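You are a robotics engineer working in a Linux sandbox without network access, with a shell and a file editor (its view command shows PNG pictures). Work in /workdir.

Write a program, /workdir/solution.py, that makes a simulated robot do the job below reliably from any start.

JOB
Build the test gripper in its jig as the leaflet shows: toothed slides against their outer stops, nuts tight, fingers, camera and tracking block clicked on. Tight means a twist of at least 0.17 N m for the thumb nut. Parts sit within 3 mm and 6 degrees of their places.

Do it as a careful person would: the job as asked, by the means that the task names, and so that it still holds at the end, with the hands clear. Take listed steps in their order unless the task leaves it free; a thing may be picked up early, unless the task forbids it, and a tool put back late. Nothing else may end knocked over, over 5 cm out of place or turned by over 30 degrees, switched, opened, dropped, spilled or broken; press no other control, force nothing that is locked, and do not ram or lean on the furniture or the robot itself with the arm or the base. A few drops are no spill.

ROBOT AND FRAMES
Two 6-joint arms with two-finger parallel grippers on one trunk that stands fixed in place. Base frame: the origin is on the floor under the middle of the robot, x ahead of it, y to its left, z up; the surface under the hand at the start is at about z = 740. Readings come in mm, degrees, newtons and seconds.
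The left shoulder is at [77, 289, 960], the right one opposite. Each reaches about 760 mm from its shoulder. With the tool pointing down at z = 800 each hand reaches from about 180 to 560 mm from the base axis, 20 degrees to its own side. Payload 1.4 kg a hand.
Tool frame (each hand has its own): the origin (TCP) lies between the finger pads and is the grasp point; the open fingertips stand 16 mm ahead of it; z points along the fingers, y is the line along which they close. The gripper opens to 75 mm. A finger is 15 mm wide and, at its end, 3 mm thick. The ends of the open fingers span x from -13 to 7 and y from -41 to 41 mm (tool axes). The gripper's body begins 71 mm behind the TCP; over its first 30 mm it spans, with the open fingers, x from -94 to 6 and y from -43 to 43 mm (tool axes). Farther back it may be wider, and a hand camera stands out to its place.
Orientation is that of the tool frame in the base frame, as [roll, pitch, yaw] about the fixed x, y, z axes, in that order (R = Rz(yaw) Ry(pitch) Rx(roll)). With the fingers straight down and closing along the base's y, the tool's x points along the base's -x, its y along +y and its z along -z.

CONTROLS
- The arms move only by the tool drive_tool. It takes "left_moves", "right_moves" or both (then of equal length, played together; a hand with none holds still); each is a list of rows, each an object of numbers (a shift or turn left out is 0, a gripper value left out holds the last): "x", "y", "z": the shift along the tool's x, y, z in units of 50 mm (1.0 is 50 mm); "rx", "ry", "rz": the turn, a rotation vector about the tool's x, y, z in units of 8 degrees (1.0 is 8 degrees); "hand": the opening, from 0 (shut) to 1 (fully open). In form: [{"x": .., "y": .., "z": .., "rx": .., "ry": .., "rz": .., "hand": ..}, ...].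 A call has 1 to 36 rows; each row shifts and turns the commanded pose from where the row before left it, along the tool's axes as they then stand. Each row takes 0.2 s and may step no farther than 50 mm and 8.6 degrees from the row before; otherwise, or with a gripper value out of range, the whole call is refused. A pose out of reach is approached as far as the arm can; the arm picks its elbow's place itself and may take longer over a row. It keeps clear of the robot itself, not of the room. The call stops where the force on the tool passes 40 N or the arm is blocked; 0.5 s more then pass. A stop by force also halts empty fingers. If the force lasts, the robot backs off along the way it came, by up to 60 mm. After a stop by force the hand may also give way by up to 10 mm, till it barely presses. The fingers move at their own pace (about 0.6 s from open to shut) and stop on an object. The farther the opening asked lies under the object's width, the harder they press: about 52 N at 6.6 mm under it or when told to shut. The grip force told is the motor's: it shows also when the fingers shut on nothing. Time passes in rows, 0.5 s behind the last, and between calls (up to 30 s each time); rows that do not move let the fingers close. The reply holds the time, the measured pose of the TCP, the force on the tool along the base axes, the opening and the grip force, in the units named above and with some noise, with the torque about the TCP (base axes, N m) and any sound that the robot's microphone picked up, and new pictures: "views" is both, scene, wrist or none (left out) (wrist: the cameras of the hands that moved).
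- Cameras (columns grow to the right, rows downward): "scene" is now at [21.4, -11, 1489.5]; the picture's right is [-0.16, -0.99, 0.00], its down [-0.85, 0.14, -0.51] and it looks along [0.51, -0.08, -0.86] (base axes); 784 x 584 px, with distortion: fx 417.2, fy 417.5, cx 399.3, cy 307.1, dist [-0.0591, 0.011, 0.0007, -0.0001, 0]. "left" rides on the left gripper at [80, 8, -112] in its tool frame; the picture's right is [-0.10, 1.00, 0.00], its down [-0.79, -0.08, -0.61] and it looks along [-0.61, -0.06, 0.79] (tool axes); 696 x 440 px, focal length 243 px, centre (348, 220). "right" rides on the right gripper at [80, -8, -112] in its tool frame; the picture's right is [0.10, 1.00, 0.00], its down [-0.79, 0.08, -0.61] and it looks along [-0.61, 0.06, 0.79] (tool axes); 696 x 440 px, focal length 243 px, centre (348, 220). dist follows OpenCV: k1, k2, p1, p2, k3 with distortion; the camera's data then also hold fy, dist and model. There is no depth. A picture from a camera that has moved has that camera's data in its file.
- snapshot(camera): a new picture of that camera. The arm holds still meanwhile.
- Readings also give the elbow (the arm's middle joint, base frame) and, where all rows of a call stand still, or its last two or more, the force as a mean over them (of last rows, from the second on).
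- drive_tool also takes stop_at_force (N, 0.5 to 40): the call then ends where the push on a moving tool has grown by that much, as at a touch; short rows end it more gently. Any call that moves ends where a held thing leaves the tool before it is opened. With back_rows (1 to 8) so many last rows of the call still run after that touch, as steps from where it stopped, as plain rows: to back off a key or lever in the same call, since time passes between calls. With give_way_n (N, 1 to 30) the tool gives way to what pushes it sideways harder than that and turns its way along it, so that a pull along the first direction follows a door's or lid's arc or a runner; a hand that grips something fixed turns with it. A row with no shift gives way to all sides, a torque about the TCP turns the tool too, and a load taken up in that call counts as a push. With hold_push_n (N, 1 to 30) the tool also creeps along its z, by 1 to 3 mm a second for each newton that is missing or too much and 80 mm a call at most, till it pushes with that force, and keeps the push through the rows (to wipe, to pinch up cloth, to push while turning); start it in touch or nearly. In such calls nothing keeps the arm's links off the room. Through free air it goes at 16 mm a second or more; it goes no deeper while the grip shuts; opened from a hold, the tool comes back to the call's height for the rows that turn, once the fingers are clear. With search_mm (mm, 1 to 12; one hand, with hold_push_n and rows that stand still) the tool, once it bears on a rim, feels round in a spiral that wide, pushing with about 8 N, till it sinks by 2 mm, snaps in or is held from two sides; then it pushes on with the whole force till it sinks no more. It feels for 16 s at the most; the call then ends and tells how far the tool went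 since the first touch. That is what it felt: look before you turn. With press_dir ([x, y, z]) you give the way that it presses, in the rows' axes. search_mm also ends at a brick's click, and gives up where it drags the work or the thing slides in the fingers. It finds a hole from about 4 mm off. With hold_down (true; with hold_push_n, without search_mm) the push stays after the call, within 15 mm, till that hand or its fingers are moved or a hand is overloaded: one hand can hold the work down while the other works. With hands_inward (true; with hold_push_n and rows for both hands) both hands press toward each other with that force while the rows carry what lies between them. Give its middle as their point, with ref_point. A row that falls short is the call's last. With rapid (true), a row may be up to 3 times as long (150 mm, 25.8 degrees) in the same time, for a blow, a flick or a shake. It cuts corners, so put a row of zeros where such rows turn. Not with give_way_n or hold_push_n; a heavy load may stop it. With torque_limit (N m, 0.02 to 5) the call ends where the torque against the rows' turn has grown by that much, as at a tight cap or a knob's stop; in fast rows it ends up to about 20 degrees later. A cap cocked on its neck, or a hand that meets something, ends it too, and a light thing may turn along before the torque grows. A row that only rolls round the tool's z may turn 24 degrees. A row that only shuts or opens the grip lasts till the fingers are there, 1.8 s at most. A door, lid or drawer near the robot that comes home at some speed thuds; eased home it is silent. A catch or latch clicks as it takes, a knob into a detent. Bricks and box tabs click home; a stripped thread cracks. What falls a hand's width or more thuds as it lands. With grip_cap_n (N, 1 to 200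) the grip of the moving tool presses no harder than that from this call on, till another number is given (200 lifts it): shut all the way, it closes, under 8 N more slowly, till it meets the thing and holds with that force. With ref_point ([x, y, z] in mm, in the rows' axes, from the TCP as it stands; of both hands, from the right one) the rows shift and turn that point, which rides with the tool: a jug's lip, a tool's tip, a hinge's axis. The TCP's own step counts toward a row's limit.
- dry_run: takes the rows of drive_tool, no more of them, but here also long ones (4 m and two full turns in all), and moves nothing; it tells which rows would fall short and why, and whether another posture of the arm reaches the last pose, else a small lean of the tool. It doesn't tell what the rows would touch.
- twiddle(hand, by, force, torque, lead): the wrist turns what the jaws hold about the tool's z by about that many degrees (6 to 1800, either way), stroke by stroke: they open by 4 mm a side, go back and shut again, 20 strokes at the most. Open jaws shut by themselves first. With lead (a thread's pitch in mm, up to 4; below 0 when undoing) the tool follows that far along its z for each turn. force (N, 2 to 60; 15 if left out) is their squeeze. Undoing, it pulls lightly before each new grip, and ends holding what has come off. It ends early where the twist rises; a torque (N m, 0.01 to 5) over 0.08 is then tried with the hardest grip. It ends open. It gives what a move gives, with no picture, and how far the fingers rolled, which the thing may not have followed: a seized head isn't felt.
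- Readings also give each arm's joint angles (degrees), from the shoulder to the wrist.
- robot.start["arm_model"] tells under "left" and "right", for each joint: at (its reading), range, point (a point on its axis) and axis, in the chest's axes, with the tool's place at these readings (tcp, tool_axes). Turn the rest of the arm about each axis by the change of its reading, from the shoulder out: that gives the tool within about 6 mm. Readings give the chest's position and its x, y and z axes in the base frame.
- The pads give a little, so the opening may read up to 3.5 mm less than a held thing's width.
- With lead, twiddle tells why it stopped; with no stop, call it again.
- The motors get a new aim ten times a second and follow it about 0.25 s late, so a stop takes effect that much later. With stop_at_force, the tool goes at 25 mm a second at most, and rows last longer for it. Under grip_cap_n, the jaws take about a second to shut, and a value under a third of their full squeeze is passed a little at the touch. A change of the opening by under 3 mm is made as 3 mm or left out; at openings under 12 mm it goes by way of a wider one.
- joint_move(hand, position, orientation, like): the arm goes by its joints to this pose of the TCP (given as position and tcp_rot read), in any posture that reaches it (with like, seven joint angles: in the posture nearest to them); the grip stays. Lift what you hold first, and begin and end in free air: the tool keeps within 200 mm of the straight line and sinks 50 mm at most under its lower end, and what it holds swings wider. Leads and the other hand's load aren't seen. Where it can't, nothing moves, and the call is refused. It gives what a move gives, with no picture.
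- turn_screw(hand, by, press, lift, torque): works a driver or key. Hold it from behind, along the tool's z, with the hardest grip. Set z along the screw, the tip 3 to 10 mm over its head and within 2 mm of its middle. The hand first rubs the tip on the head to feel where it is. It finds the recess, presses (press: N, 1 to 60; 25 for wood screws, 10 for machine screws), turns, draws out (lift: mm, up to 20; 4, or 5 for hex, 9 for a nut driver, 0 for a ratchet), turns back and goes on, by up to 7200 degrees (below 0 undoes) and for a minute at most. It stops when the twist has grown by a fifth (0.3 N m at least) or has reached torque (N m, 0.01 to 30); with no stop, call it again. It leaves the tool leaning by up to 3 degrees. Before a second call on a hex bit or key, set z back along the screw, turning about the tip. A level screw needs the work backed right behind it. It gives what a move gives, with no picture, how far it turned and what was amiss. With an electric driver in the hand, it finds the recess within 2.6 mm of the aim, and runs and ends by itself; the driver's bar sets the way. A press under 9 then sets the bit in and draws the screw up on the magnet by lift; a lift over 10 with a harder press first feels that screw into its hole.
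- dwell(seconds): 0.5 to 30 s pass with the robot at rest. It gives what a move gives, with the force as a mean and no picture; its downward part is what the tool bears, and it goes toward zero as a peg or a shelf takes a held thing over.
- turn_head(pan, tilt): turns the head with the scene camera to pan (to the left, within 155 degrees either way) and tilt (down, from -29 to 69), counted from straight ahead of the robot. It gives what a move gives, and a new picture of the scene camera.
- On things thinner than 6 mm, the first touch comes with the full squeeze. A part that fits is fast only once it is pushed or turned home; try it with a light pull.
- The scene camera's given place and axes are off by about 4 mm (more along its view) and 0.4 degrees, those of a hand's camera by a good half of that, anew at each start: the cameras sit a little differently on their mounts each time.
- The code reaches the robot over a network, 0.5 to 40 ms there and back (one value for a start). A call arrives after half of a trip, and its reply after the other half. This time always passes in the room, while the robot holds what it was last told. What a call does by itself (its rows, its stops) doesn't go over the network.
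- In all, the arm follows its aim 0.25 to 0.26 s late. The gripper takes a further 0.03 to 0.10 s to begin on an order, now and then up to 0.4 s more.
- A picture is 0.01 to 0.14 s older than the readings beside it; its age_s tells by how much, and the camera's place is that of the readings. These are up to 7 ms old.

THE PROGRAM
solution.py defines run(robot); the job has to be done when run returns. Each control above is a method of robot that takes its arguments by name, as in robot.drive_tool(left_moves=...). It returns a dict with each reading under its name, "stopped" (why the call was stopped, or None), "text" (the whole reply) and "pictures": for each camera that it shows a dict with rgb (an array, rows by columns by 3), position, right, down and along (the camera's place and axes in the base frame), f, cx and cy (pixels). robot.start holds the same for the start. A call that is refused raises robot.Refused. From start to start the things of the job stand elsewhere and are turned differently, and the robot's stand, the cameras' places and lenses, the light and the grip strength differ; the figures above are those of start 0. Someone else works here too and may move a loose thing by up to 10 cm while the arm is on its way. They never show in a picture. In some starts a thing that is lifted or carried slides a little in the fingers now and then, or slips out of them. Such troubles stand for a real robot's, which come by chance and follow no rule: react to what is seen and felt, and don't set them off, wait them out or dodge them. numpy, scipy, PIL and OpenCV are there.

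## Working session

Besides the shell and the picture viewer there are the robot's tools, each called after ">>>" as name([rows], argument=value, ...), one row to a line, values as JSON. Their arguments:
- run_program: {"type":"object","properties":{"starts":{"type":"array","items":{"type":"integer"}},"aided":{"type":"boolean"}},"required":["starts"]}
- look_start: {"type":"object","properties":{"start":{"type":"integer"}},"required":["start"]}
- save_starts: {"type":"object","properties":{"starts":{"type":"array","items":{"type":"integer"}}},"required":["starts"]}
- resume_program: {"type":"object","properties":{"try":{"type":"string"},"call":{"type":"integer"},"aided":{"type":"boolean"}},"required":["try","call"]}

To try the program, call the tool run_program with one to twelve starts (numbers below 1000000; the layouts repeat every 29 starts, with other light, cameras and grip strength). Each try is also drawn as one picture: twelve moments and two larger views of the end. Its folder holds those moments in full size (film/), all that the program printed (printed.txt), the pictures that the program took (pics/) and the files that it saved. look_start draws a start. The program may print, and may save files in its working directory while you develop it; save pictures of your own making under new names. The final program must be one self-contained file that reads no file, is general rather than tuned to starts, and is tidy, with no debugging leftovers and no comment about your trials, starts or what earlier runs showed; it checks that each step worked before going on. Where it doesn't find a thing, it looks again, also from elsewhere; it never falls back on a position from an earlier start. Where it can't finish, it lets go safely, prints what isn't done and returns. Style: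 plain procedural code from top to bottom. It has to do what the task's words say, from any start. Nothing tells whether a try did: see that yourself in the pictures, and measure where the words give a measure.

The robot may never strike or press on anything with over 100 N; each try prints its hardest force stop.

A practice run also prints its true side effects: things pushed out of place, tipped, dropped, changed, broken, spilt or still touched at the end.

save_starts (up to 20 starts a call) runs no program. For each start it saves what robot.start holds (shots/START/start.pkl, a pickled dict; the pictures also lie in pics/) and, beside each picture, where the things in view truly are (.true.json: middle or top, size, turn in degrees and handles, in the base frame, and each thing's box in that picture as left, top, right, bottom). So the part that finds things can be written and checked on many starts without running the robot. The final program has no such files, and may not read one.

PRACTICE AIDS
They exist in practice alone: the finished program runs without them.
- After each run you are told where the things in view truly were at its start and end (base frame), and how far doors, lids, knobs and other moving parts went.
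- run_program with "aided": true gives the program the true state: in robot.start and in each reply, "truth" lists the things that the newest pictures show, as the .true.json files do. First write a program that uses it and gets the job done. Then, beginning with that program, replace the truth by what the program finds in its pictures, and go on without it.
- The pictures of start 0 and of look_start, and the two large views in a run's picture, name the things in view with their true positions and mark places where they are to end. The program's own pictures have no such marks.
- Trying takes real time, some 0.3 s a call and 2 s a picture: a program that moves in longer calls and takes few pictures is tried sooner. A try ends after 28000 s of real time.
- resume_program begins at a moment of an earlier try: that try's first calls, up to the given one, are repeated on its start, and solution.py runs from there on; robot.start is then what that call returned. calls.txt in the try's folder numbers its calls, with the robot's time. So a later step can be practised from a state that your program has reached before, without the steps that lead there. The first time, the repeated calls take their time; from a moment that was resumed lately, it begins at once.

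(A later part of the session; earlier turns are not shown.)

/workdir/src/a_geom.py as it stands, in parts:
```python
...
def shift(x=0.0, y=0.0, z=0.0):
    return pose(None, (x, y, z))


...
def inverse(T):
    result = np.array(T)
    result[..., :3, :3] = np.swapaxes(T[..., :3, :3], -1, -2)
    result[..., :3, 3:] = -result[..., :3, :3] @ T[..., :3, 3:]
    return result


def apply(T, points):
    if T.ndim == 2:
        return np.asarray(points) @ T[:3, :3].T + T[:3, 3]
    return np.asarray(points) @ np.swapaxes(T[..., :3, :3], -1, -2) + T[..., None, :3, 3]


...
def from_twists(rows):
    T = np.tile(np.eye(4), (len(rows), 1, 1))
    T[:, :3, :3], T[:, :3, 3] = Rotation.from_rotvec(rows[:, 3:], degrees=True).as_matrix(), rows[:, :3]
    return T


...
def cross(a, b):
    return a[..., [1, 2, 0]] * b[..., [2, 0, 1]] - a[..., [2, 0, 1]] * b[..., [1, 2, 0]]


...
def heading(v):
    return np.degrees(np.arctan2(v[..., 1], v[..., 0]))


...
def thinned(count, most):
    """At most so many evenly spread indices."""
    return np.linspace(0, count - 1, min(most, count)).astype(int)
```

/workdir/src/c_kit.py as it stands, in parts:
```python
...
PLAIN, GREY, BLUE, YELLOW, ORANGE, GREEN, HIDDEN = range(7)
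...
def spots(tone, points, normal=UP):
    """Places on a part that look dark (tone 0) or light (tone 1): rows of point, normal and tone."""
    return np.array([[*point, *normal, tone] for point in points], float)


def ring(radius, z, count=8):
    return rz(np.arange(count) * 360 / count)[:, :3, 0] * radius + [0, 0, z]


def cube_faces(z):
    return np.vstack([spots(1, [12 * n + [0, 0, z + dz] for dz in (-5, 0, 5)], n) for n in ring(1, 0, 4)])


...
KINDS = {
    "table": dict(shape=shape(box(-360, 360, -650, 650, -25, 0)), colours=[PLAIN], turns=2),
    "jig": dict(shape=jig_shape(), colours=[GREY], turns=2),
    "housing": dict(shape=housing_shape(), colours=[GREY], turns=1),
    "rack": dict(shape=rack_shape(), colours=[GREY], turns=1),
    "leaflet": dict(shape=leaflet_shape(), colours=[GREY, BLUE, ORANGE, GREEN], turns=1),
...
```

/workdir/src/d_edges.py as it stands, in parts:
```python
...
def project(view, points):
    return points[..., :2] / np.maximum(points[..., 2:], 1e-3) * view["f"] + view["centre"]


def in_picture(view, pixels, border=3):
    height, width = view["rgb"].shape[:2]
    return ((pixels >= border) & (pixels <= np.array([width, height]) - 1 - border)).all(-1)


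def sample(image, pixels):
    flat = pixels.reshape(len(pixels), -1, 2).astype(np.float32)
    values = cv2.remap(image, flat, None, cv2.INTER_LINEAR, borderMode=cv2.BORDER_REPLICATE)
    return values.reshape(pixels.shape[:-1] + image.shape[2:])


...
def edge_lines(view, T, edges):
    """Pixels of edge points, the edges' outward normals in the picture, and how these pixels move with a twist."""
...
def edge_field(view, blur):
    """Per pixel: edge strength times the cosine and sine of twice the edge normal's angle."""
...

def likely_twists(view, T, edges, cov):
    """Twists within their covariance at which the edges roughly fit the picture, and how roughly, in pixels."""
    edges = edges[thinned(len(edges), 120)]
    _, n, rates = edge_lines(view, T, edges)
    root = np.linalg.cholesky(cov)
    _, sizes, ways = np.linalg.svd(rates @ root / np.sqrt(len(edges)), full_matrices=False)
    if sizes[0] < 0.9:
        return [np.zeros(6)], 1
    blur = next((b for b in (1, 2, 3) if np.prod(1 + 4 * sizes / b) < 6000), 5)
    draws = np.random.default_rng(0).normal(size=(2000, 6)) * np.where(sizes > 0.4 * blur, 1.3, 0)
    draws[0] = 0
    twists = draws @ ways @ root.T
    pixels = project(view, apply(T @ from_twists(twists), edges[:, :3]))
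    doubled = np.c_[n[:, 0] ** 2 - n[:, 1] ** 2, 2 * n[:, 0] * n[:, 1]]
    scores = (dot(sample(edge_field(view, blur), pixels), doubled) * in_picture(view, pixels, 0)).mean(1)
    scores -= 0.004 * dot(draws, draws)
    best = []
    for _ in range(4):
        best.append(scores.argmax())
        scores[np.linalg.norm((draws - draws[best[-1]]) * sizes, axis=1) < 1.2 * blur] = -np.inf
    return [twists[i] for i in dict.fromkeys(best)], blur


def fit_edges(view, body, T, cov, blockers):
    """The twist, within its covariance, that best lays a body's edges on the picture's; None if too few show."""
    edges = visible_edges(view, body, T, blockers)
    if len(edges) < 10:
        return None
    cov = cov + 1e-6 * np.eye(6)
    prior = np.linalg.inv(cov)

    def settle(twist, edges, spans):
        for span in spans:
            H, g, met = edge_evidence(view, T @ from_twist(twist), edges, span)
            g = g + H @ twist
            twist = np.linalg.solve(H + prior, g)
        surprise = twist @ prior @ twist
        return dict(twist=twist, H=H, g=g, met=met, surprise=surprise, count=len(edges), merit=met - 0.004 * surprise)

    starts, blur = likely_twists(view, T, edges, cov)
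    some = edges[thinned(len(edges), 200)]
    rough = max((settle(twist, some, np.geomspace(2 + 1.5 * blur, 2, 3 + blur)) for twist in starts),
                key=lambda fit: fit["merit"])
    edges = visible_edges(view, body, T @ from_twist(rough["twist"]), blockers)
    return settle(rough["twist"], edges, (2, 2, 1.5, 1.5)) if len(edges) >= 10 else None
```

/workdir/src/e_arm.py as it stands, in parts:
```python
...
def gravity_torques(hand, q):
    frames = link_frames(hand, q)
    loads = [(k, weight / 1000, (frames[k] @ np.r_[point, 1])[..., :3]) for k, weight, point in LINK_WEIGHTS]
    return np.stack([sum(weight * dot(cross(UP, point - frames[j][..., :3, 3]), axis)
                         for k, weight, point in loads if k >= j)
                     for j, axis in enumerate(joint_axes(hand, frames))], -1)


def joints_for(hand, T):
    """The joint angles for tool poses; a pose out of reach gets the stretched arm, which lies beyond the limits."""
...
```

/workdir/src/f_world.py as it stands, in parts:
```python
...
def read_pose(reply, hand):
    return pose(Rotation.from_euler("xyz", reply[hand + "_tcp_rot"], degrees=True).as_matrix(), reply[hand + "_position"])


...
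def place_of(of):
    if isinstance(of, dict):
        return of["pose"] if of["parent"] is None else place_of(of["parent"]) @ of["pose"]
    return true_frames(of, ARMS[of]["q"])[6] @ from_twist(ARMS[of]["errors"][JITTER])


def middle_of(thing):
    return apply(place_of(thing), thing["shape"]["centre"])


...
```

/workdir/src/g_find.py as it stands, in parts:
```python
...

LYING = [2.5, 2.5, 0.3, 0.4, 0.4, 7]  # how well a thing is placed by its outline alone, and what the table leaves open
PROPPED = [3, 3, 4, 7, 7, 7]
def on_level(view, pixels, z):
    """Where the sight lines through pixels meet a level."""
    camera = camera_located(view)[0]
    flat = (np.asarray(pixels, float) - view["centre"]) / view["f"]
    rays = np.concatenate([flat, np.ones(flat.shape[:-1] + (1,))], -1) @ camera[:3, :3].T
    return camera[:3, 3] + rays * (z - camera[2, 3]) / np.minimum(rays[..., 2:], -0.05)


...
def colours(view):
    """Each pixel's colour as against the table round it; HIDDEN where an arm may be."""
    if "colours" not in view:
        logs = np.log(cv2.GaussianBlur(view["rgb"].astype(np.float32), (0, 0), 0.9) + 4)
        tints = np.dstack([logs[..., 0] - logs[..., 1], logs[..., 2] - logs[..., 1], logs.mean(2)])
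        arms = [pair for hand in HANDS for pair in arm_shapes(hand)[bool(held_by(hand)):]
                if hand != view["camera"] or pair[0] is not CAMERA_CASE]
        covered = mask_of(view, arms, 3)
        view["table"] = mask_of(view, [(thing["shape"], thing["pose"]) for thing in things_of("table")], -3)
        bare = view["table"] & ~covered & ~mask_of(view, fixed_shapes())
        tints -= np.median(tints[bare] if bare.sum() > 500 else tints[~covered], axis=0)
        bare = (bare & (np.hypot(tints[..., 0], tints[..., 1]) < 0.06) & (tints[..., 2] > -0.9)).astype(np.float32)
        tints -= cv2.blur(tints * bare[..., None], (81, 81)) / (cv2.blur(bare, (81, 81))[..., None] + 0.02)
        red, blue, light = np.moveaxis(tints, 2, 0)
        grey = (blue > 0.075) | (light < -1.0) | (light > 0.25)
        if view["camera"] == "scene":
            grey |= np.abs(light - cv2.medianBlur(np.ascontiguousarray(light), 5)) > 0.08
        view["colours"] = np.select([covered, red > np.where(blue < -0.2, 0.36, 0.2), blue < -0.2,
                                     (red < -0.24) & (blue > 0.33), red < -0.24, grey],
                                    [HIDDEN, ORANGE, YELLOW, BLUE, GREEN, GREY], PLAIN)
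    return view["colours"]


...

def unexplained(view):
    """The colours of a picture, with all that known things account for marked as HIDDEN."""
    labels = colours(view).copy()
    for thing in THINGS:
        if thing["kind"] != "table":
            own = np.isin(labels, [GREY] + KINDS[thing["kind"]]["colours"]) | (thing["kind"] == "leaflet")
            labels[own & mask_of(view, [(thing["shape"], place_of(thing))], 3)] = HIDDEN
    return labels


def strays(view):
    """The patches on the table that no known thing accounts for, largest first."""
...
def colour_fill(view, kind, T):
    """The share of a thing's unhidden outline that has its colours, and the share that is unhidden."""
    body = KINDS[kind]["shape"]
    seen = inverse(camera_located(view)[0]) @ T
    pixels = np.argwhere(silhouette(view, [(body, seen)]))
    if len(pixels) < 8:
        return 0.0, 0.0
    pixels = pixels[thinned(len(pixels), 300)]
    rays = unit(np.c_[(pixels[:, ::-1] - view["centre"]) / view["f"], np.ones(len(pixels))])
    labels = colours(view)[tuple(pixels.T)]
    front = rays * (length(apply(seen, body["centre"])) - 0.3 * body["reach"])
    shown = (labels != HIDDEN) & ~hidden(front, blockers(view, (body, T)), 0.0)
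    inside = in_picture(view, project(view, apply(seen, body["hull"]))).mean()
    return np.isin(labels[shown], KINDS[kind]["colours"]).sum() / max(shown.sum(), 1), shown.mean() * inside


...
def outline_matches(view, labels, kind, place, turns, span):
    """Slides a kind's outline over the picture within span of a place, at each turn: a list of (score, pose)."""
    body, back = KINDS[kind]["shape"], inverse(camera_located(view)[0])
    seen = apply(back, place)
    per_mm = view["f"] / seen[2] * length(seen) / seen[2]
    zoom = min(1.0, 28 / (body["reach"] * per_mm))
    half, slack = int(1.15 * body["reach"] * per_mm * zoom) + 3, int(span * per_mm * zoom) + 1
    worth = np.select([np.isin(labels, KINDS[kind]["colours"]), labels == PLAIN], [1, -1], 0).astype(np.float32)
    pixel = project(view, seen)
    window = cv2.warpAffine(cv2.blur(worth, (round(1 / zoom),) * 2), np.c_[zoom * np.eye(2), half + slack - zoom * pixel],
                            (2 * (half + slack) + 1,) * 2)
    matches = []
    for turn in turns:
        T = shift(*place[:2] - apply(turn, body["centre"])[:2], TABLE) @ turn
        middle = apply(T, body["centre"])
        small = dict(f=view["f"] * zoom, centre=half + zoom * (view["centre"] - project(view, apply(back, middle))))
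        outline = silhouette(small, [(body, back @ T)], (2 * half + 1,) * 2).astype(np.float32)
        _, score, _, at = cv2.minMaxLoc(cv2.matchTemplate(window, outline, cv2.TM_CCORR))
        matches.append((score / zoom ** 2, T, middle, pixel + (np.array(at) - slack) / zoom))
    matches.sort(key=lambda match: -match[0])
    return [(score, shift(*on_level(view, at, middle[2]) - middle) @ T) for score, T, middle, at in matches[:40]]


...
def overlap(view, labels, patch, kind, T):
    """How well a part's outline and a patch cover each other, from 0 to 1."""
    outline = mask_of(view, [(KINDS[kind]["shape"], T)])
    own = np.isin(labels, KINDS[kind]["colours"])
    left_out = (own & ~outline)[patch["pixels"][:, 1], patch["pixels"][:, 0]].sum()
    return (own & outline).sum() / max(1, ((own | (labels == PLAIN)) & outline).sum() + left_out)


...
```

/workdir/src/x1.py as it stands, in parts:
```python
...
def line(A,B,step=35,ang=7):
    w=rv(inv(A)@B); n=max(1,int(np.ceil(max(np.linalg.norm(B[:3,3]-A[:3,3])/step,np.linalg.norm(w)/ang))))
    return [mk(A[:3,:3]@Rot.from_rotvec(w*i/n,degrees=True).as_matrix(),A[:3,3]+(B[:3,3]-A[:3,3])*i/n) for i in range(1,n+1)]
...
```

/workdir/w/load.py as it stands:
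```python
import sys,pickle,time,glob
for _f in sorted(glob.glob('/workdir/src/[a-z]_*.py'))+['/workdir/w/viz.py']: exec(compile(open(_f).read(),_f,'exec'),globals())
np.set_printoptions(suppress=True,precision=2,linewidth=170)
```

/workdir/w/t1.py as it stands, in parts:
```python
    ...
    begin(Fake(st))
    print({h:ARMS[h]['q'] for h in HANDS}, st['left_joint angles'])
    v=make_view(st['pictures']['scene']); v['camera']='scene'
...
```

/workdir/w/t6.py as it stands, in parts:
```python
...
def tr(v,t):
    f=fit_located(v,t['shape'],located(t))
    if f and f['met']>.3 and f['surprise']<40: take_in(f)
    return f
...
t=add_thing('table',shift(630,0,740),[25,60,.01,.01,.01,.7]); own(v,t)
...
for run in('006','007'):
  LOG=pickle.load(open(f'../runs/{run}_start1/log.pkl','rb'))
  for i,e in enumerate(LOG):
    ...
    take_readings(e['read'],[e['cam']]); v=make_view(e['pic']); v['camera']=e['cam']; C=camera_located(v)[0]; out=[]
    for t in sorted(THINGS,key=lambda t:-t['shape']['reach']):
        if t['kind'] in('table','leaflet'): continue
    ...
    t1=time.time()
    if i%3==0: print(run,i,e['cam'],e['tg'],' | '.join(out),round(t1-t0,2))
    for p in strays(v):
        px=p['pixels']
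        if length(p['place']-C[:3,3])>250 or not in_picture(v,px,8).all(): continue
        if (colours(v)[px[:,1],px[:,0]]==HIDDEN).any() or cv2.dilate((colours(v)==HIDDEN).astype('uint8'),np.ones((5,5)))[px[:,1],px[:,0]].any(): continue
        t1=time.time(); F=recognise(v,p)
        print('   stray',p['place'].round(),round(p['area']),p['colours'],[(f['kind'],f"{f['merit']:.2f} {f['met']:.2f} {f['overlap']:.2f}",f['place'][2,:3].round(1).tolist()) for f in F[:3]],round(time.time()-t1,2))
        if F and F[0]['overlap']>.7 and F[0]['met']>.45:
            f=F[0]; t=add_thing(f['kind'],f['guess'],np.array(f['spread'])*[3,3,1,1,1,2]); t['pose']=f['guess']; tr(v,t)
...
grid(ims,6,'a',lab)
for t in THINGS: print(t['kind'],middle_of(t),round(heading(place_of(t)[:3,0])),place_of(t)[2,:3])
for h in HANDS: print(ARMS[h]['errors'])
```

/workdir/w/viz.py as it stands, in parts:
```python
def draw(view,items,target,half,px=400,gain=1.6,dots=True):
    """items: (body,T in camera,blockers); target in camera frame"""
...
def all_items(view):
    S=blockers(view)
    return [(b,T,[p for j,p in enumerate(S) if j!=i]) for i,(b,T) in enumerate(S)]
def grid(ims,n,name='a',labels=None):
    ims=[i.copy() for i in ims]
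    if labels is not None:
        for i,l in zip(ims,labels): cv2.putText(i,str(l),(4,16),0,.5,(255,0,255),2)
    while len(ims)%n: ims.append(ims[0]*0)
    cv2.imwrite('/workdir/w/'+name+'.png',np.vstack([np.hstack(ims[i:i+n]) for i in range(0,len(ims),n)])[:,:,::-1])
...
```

View /workdir/w/a.png

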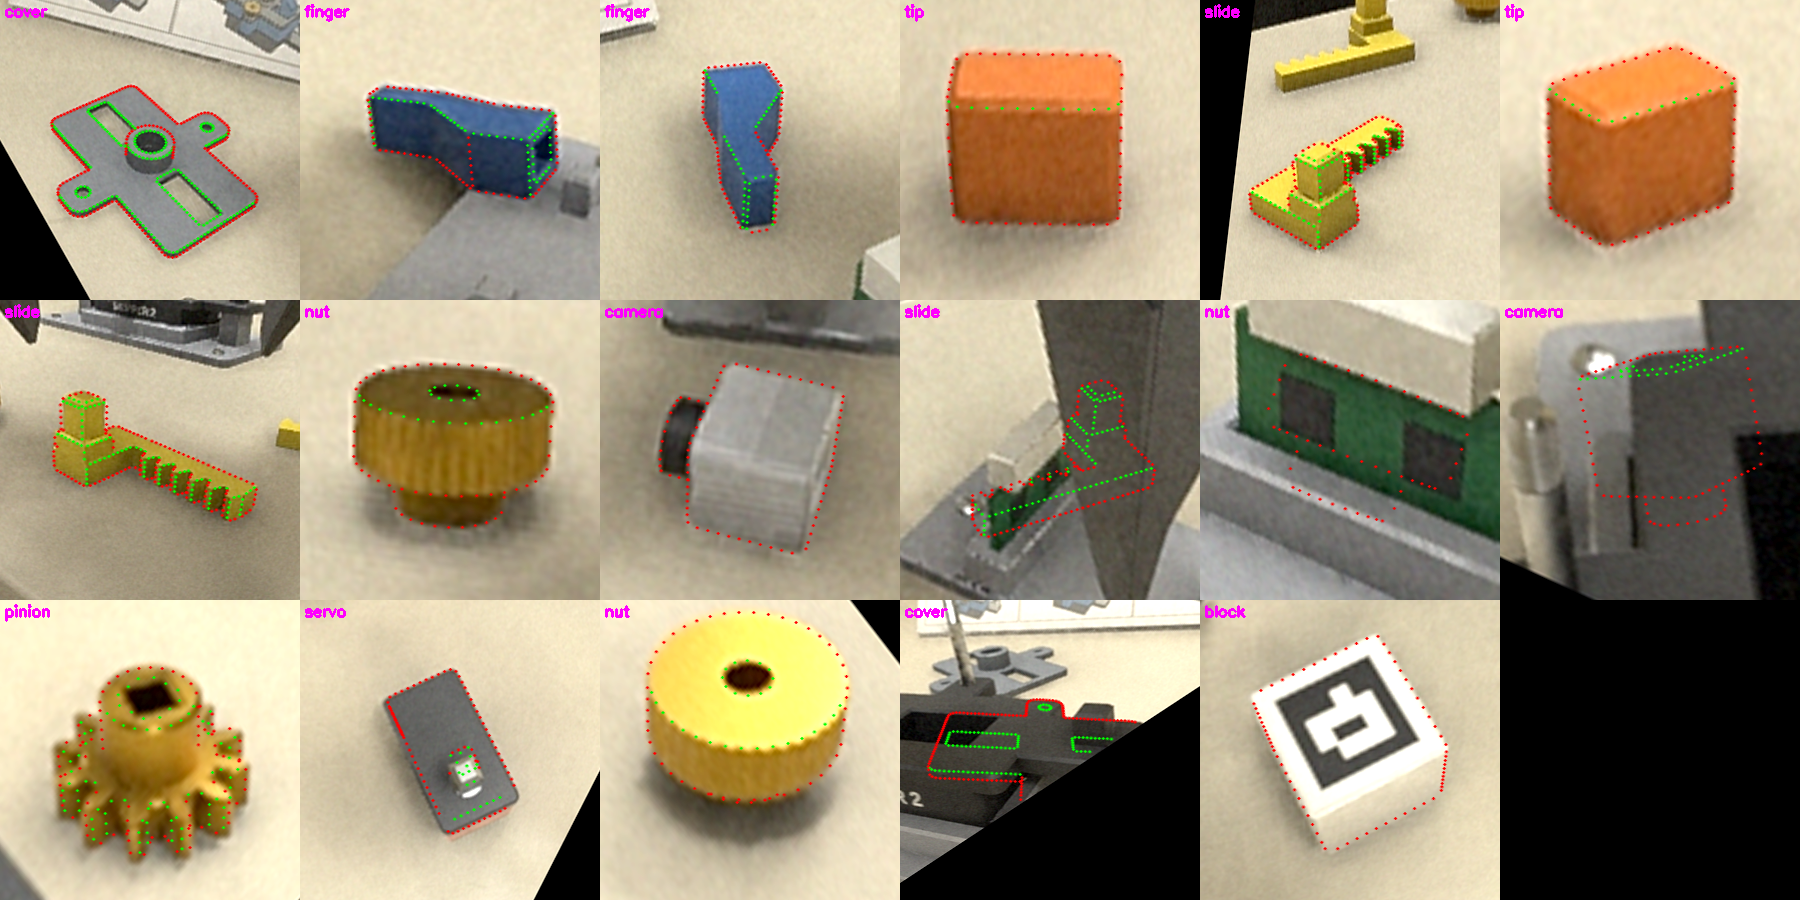

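```bash
cd /workdir && python3 - <<'E'
s=open('/workdir/src/d_edges.py').read()
a=s.index('def likely_twists'); b=s.index('def fit_edges')
s=s[:a]+'''def likely_twists(view, T, edges, cov):
    """Twists within their covariance at which the edges roughly fit the picture, found from coarse to fine."""
    edges = edges[thinned(len(edges), 120)]
    _, n, rates = edge_lines(view, T, edges)
    doubled = np.c_[n[:, 0] ** 2 - n[:, 1] ** 2, 2 * n[:, 0] * n[:, 1]]
    root = np.linalg.cholesky(cov)
    _, sizes, ways = np.linalg.svd(rates @ root / np.sqrt(len(edges)), full_matrices=False)
    chance, best, spread = np.random.default_rng(0), np.zeros((1, 6)), np.full(6, 1.5)
    for blur, finer in ((6, 3), (3, 1.5), (1.5, 0)):
        if sizes[0] > 0.9 and (finer == 0 or np.prod(1 + 4 * sizes / finer) > 1500):
            draws = np.repeat(best, 1800 // len(best), 0)
            draws = np.vstack([best, draws + chance.normal(size=draws.shape) * spread * (sizes > 0.3 * blur)])
            pixels = project(view, apply(T @ from_twists(draws @ ways @ root.T), edges[:, :3]))
            scores = (dot(sample(edge_field(view, blur), pixels), doubled) * in_picture(view, pixels, 0)).mean(1)
            scores -= 0.003 * dot(draws, draws)
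            kept = []
            for _ in range(6 if finer else 3):
                kept.append(scores.argmax())
                scores[np.linalg.norm((draws - draws[kept[-1]]) * sizes, axis=1) < 1.2 * blur] = -np.inf
            best, spread = draws[np.unique(kept)], np.minimum(1.0, 0.5 * blur / np.maximum(sizes, 1e-6))
    return best @ ways @ root.T


'''+s[b:]
s=s.replace('''    starts, blur = likely_twists(view, T, edges, cov)
    some = edges[thinned(len(edges), 200)]
    rough = max((settle(twist, some, np.geomspace(2 + 1.5 * blur, 2, 3 + blur)) for twist in starts),
                key=lambda fit: fit["merit"])''','''    some = edges[thinned(len(edges), 200)]
    rough = max((settle(twist, some, (4, 3, 2.5, 2, 2)) for twist in likely_twists(view, T, edges, cov)),
                key=lambda fit: fit["merit"])''')
open('/workdir/src/d_edges.py','w').write(s)
s=open('/workdir/src/c_kit.py').read()
s=s.replace('''    return np.vstack([spots(1, [12 * n + [0, 0, z + dz] for dz in (-5, 0, 5)], n) for n in ring(1, 0, 4)])''','''    steps = (-7, -2.5, 2.5, 7)
    return np.vstack([spots(1, [12 * n + a * cross(UP, n) + (z + b) * UP for a in steps for b in steps], n)
                      for n in ring(1, 0, 4)])''')
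open('/workdir/src/c_kit.py','w').write(s)
s=open('/workdir/src/g_find.py').read()
s=s.replace('''np.select([covered, red > np.where(blue < -0.2, 0.36, 0.2), blue < -0.2,
                                     (red < -0.24) & (blue > 0.33), red < -0.24, grey],
                                    [HIDDEN, ORANGE, YELLOW, BLUE, GREEN, GREY], PLAIN)''','''np.select([covered, red > np.where(blue < -0.2, 0.36, 0.2), (red < -0.2) & (blue > 0.3),
                                     red < -0.28, blue < -0.2, grey],
                                    [HIDDEN, ORANGE, BLUE, GREEN, YELLOW, GREY], PLAIN).astype(np.uint8)''')
s=s.replace('''def unexplained(view):''','''def having(labels, wanted):
    return np.isin(np.arange(HIDDEN + 1), wanted)[labels]


def unexplained(view):''')
s=s.replace('np.isin(labels, [GREY] + KINDS[thing["kind"]]["colours"])','having(labels, [GREY] + KINDS[thing["kind"]]["colours"])')
s=s.replace('np.isin(labels[shown], KINDS[kind]["colours"])','having(labels[shown], KINDS[kind]["colours"])')
s=s.replace('own = np.isin(labels, KINDS[kind]["colours"])','own = having(labels, KINDS[kind]["colours"])')
s=s.replace('''    worth = np.select([np.isin(labels, KINDS[kind]["colours"]), labels == PLAIN], [1, -1], 0).astype(np.float32)
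''','''    worth = having(labels, KINDS[kind]["colours"]) - np.float32(0.8) * (labels == PLAIN)
''')
s=s.replace('''    matches.sort(key=lambda match: -match[0])
    return [(score, shift(*on_level(view, at, middle[2]) - middle) @ T) for score, T, middle, at in matches[:40]]''','''    scores, poses, middles, pixels = (np.array(column) for column in zip(*matches))
    poses[:, :3, 3] += on_level(view, pixels, middles[:, 2:]) - middles
    return [(scores[i], poses[i]) for i in np.argsort(-scores)]''')
s=s.replace("LYING = [2.5, 2.5, 0.3, 0.4, 0.4, 7]","LYING = [3, 3, 0.3, 0.4, 0.4, 7]")
open('/workdir/src/g_find.py','w').write(s)
E
cd w && python3 - <<'E'
s=open('t6.py').read()
s=s.replace("f['met']>.3 and","f['met']>.45 and").replace("key=lambda t:-t['shape']['reach']","key=lambda t:(t['kind']!='housing',-t['shape']['reach'])")
s=s.replace("if i%3==0: print(run,i,e['cam'],e['tg'],' | '.join(out),round(t1-t0,2))","""if e['cam']=='left' and run=='006' and i<80: print(run,i,e['cam'],e['tg'],' | '.join(out),round(t1-t0,2))
    if run=='006' and i in(3,12,72,78,33,66): big.append(draw(v,all_items(v)[2:5],apply(inverse(C),middle_of(J if i not in(33,66) else R)),105,(640,420),2.2))""")
s=s.replace("ims=[];","big=[];ims=[];").replace("        print('   stray'","        if F and F[0]['merit']>1.05: print('   stray'").replace("F[:3]","F[:2]")
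s=s.replace("if F and F[0]['overlap']>.7 and F[0]['met']>.45:","if F and F[0]['overlap']>.65 and F[0]['met']>.5 and F[0]['merit']>1.2:")
s=s.replace("    for p in strays(v):\n","    for p in strays(v):\n        if p['area']<250: continue\n")
s=s.replace("for t in THINGS: print(t['kind'],middle_of(t),round(heading(place_of(t)[:3,0])),place_of(t)[2,:3])","grid(big,3,'b'); print([(t['kind'],middle_of(t).round().tolist()) for t in THINGS])")
open('t6.py','w').write(s)
E
time python3 t6.py 2>&1 | cut -c1-900
```

```text
left 0.7335616845797038 [-1.72  1.76  2.73 -0.1  -0.07  0.01]
right 0.7534907872358436 [ 0.19  0.2  -1.67 -0.03 -0.03 -0.02]
   stray [621.  75. 750.] 3797 [1] [('cover', '1.53 0.84 0.85', [-0.0, 0.0, 1.0]), ('cover', '0.99 0.38 0.76', [0.0, -0.0, -1.0])] 0.59
   stray [ 598. -284.  750.] 1093 [1 2] [('finger', '1.56 0.73 1.00', [0.0, 1.0, -0.1]), ('finger', '1.31 0.50 0.98', [0.0, -1.0, -0.1])] 1.44
   stray [ 650. -188.  750.] 724 [1 2] [('finger', '1.52 0.69 0.98', [0.0, 1.0, 0.0]), ('finger', '1.06 0.35 0.86', [0.0, -1.0, -0.0])] 1.16
   stray [ 433. -250.  750.] 500 [4] [('tip', '1.67 0.85 0.97', [-0.0, 0.0, 1.0]), ('tip', '1.34 0.59 0.90', [1.0, -0.0, 0.0])] 0.84
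   stray [ 392. -171.  750.] 821 [3] [('slide', '1.49 0.69 0.96', [-0.0, -0.0, 1.0]), ('pinion', '0.78 0.27 0.66', [0.2, -0.8, -0.5])] 1.84
   stray [ 563. -160.  750.] 389 [5] [('card', '1.27 0.59 0.83', [-0.1, 0.1, -1.0]), ('card', '1.01 0.76 0.43', [-0.1, -0.0, 1.0])] 0.2
   stray [ 324. -260.  750.] 526 [4] [('tip', '1.69 0.88 0.96', [-0.0, 0.0, 1.0]), ('tip', '1.27 0.55 0.88', [0.0, 0.0, 1.0])] 0.75
   stray [ 304. -118.  750.] 954 [3] [('slide', '1.48 0.68 0.96', [0.0, 0.0, 1.0])] 0.43
   stray [295. -36. 750.] 408 [3] [('nut', '1.74 0.84 0.90', [-0.0, -0.0, 1.0]), ('pinion', '1.03 0.34 0.70', [0.0, 0.0, -1.0])] 0.78
   stray [ 495. -163.  750.] 796 [1] [('camera', '1.53 0.70 0.84', [0.0, 1.0, 0.0]), ('block', '1.28 0.54 0.76', [-1.0, 0.0, -0.0])] 1.72
006 71 left jig hous 0.79/6/0.95/0.5 | jig 0.30/0/0.97/0.5 | cove 0.70/5/0.81/1.0 0.19
006 72 left jig hous 0.75/3/0.95/0.5 | jig 0.31/0/0.99/0.5 | cove 0.71/6/0.80/1.0 0.13
006 73 left jig hous 0.81/2/0.90/0.6 | jig 0.42/1/0.98/0.5 | cove 0.77/5/0.85/1.0 0.13
006 74 left jig hous 0.77/1/0.96/0.5 | jig 0.28/0/0.98/0.5 | cove 0.76/0/0.86/1.0 0.13
006 75 left jig hous 0.75/2/0.92/0.6 | jig 0.54/1/0.98/0.5 | cove 0.80/6/0.82/0.9 0.13
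006 76 left jig hous 0.71/6/0.87/0.7 | rack 0.57/0/0.84/0.2 | cove 0.81/5/0.82/0.8 0.15
006 77 left jig hous 0.74/2/0.95/0.5 | jig 0.25/0/0.99/0.5 | cove 0.78/1/0.82/1.0 0.13
006 78 left jig hous 0.66/1/0.93/0.6 | jig 0.49/0/0.98/0.3 | cove 0.81/0/0.84/0.9 0.14
006 79 left jig hous 0.69/2/0.86/0.8 | rack 0.74/0/0.76/0.2 | cove 0.77/0/0.81/0.5 0.13
   stray [436. 285. 750.] 485 [3] [('pinion', '1.50 0.63 0.90', [-0.0, 0.0, 1.0]), ('pinion', '1.48 0.63 0.90', [-0.0, 0.0, 1.0])] 1.51
   stray [481. 338. 750.] 952 [1] [('servo', '1.26 0.69 0.73', [-0.0, 0.0, 1.0]), ('servo', '1.12 0.57 0.71', [0.0, -0.0, 1.0])] 0.95
   stray [322. 152. 750.] 457 [3] [('nut', '1.74 0.82 0.92', [-0.0, -0.0, 1.0]), ('nut', '1.25 0.52 0.89', [-0.6, 0.6, 0.6])] 0.89
   stray [620. 292. 750.] 3821 [2] [('deck', '1.65 0.83 1.00', [0.0, 0.0, -1.0]), ('deck', '1.59 0.81 1.00', [-0.0, -0.0, -1.0])] 0.81
   stray [441. 458. 750.] 633 [1] [('block', '1.40 0.70 0.70', [0.0, 0.0, 1.0]), ('block', '1.25 0.70 0.70', [-0.0, 0.0, 1.0])] 2.3
[('table', [615.0, 30.0, 715.0]), ('leaflet', [826.0, 7.0, 874.0]), ('jig', [492.0, 29.0, 754.0]), ('housing', [492.0, 29.0, 779.0]), ('rack', [561.0, -222.0, 747.0]), ('cover', [633.0, 79.0, 748.0]), ('finger', [600.0, -278.0, 751.0]), ('finger', [652.0, -190.0, 748.0]), ('tip', [432.0, -249.0, 749.0]), ('slide', [386.0, -155.0, 754.0]), ('card', [562.0, -166.0, 754.0]), ('tip', [324.0, -258.0, 750.0]), ('slide', [305.0, -116.0, 754.0]), ('nut', [294.0, -33.0, 749.0]), ('camera', [492.0, -159.0, 752.0]), ('pinion', [436.0, 279.0, 750.0]), ('servo', [467.0, 336.0, 767.0]), ('nut', [323.0, 151.0, 748.0]), ('deck', [628.0, 303.0, 752.0]), ('block', [437.0, 456.0, 752.0])]
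[[ 0.75  0.58 -0.31  2.3   2.42 -4.81]
 [ 0.    0.04 -0.02  0.4   0.83  0.04]
 [ 3.95 -6.42 -2.26 -0.3  -1.06 -0.01]
 [-1.66  1.54  3.12 -0.   -0.05 -0.04]
 [ 0.01  0.05  0.03 -0.01 -0.04 -0.02]
 [ 0.07 -0.01  0.07  0.   -0.    0.  ]]
[[ 0.5   0.59  0.08  0.35  2.39 -1.5 ]
 [ 0.    0.05 -0.    0.33  0.69  0.02]
 [-1.87  2.35  0.51  0.22 -1.13  0.06]
 [ 0.3   0.71 -2.45  0.   -0.09 -0.02]
 [-0.    0.    0.    0.    0.01  0.01]
 [ 0.    0.    0.    0.    0.    0.  ]]
real	1m6.398s
user	1m45.224s
sys	0m0.493s
```

View /workdir/w/b.png

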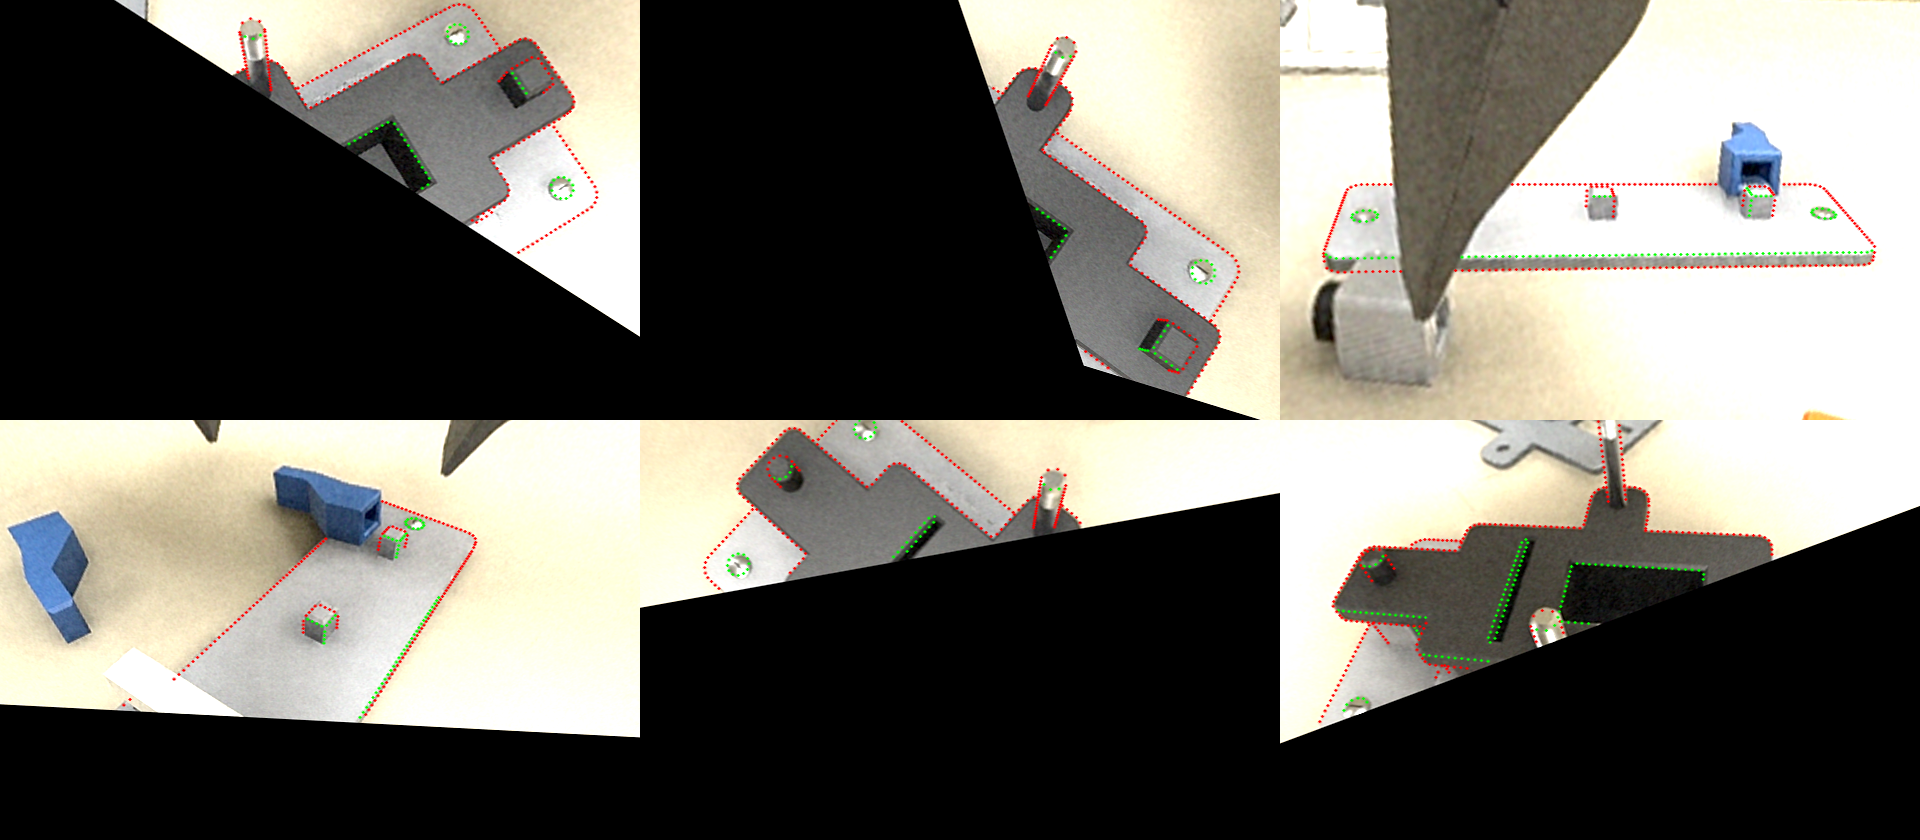

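```bash
cd /workdir/w && cat > t7.py <<'E'
from load import *
R=[]
for run in('006','007','008'):
  LOG=pickle.load(open(f'../runs/{run}_start1/log.pkl','rb')); prev={}
  for i,e in enumerate(LOG):
    h=e['cam']
    if h=='scene': continue
    q=joints_for(h,read_pose(e['read'],h)); c=joints_for(h,e['cmd'][h])
    if np.abs(c-q).max()<2.5: R.append((h=='right',e['tg']=='step',q,c-q,gravity_torques(h,q)))
    if e['tg']=='step' and e['ax']==2: print(e['k'],c,c-q,np.array(e['read'][h+'_joint angles'])[[0,1,3,4,5,6]]-q)
im=np.full((500,1500,3),255,'uint8')
for j in range(6):
    G=np.array([r[4][j] for r in R]); s=max(np.abs(G).max(),.01)
    for r in R:
        if r[1]: continue
        cv2.circle(im,(int(j*250+125+110*r[4][j]/s),int(250-r[3][j]*150)),2,(255,0,0) if r[0] else (0,0,255),-1)
    cv2.putText(im,f'j{j} gmax {s:.2f}',(j*250+20,20),0,.5,(0,0,0)); cv2.line(im,(j*250,0),(j*250,500),(0,0,0))
for y in(-1,-.5,0,.5,1): cv2.line(im,(0,int(250-y*150)),(1500,int(250-y*150)),(200,200,200))
grid([im],1)
E
python3 t7.py
```

```text
1 [36.88 46.81 72.81 31.46 98.35 14.72] [ 0.    0.04 -0.4   0.23 -0.12 -0.1 ] [ 0.03  0.03 -0.01  0.07  0.04  0.07]
2 [36.88 46.74 72.7  31.65 98.35 14.72] [-0.07 -0.1  -0.07  0.12 -0.18 -0.16] [-0.05 -0.04  0.04 -0.02 -0.03  0.02]
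3 [36.88 46.67 72.58 31.83 98.35 14.72] [-0.07 -0.13 -0.23  0.31 -0.18 -0.16] [-0.05  0.   -0.01 -0.02 -0.03  0.02]
4 [36.88 46.6  72.47 32.01 98.35 14.72] [-0.06 -0.17 -0.39  0.41 -0.15 -0.16] [-0.04  0.03 -0.06  0.1   0.    0.02]
5 [36.88 46.53 72.35 32.19 98.35 14.72] [-0.07 -0.19 -0.3   0.24 -0.13 -0.19] [ 0.05 -0.02 -0.05  0.05  0.02 -0.01]
6 [36.88 46.47 72.24 32.38 98.35 14.72] [ 0.02 -0.26 -0.32  0.23 -0.16 -0.12] [ 0.04  0.07 -0.06  0.05 -0.   -0.04]
7 [36.88 46.4  72.12 32.56 98.35 14.72] [-0.04 -0.39 -0.27  0.21 -0.11 -0.1 ] [-0.02  0.01  0.02 -0.05  0.04  0.08]
8 [36.88 46.34 72.   32.74 98.35 14.72] [-0.07 -0.44 -0.15  0.14 -0.13 -0.13] [ 0.05  0.02  0.05 -0.1   0.03  0.05]
7 [36.88 46.4  72.12 32.56 98.35 14.72] [-0.07 -0.38 -0.03 -0.04 -0.13 -0.13] [ 0.05  0.02  0.05 -0.1   0.03  0.05]
6 [36.88 46.47 72.24 32.38 98.35 14.72] [-0.04 -0.32  0.09 -0.24 -0.16 -0.19] [-0.02  0.02  0.06 -0.12 -0.01 -0.01]
5 [36.88 46.53 72.35 32.19 98.35 14.72] [-0.07 -0.27  0.23 -0.41 -0.12 -0.12] [-0.05 -0.01  0.07 -0.1   0.03  0.05]
4 [36.88 46.6  72.47 32.01 98.35 14.72] [-0.13 -0.22  0.18 -0.32 -0.18 -0.17] [-0.01 -0.02  0.01  0.07 -0.03  0.01]
3 [36.88 46.67 72.58 31.83 98.35 14.72] [-0.08 -0.14  0.34 -0.57 -0.2  -0.21] [-0.06 -0.01  0.06  0.   -0.05 -0.03]
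2 [36.88 46.74 72.7  31.65 98.35 14.72] [-0.03 -0.05  0.33 -0.52 -0.11 -0.15] [-0.01  0.01  0.03  0.04  0.04  0.03]
1 [36.88 46.81 72.81 31.46 98.35 14.72] [-0.13  0.01  0.32 -0.38 -0.21 -0.21] [-0.01  0.01 -0.09  0.05 -0.05 -0.03]
0 [36.88 46.87 72.92 31.28 98.35 14.72] [-0.07  0.13  0.2  -0.38 -0.18 -0.16] [-0.05  0.06 -0.12  0.14 -0.03  0.02]
-1 [36.88 46.94 73.03 31.1  98.35 14.72] [-0.16  0.05  0.41 -0.48 -0.08 -0.14] [ 0.07  0.    0.08 -0.08  0.08  0.04]
-2 [36.88 47.02 73.14 30.92 98.35 14.72] [-0.07  0.2   0.41 -0.53 -0.11 -0.13] [ 0.05 -0.01 -0.04  0.04  0.05  0.04]
-3 [36.88 47.09 73.25 30.74 98.35 14.72] [-0.1   0.3   0.27 -0.4  -0.15 -0.15] [ 0.02  0.11 -0.08  0.05  0.    0.03]
-4 [36.88 47.16 73.36 30.56 98.35 14.72] [ 0.1   0.26  0.05 -0.32 -0.05 -0.09] [0.02 0.01 0.09 0.01 0.1  0.09]
-2 [36.88 47.02 73.14 30.92 98.35 14.72] [-0.04  0.23 -0.23  0.08 -0.09 -0.11] [-0.02  0.01 -0.07  0.06  0.06  0.07]
0 [36.88 46.87 72.92 31.28 98.35 14.72] [ 0.08  0.05 -0.35  0.25 -0.16 -0.11] [ 0.    0.08 -0.07  0.07 -0.1  -0.03]
```

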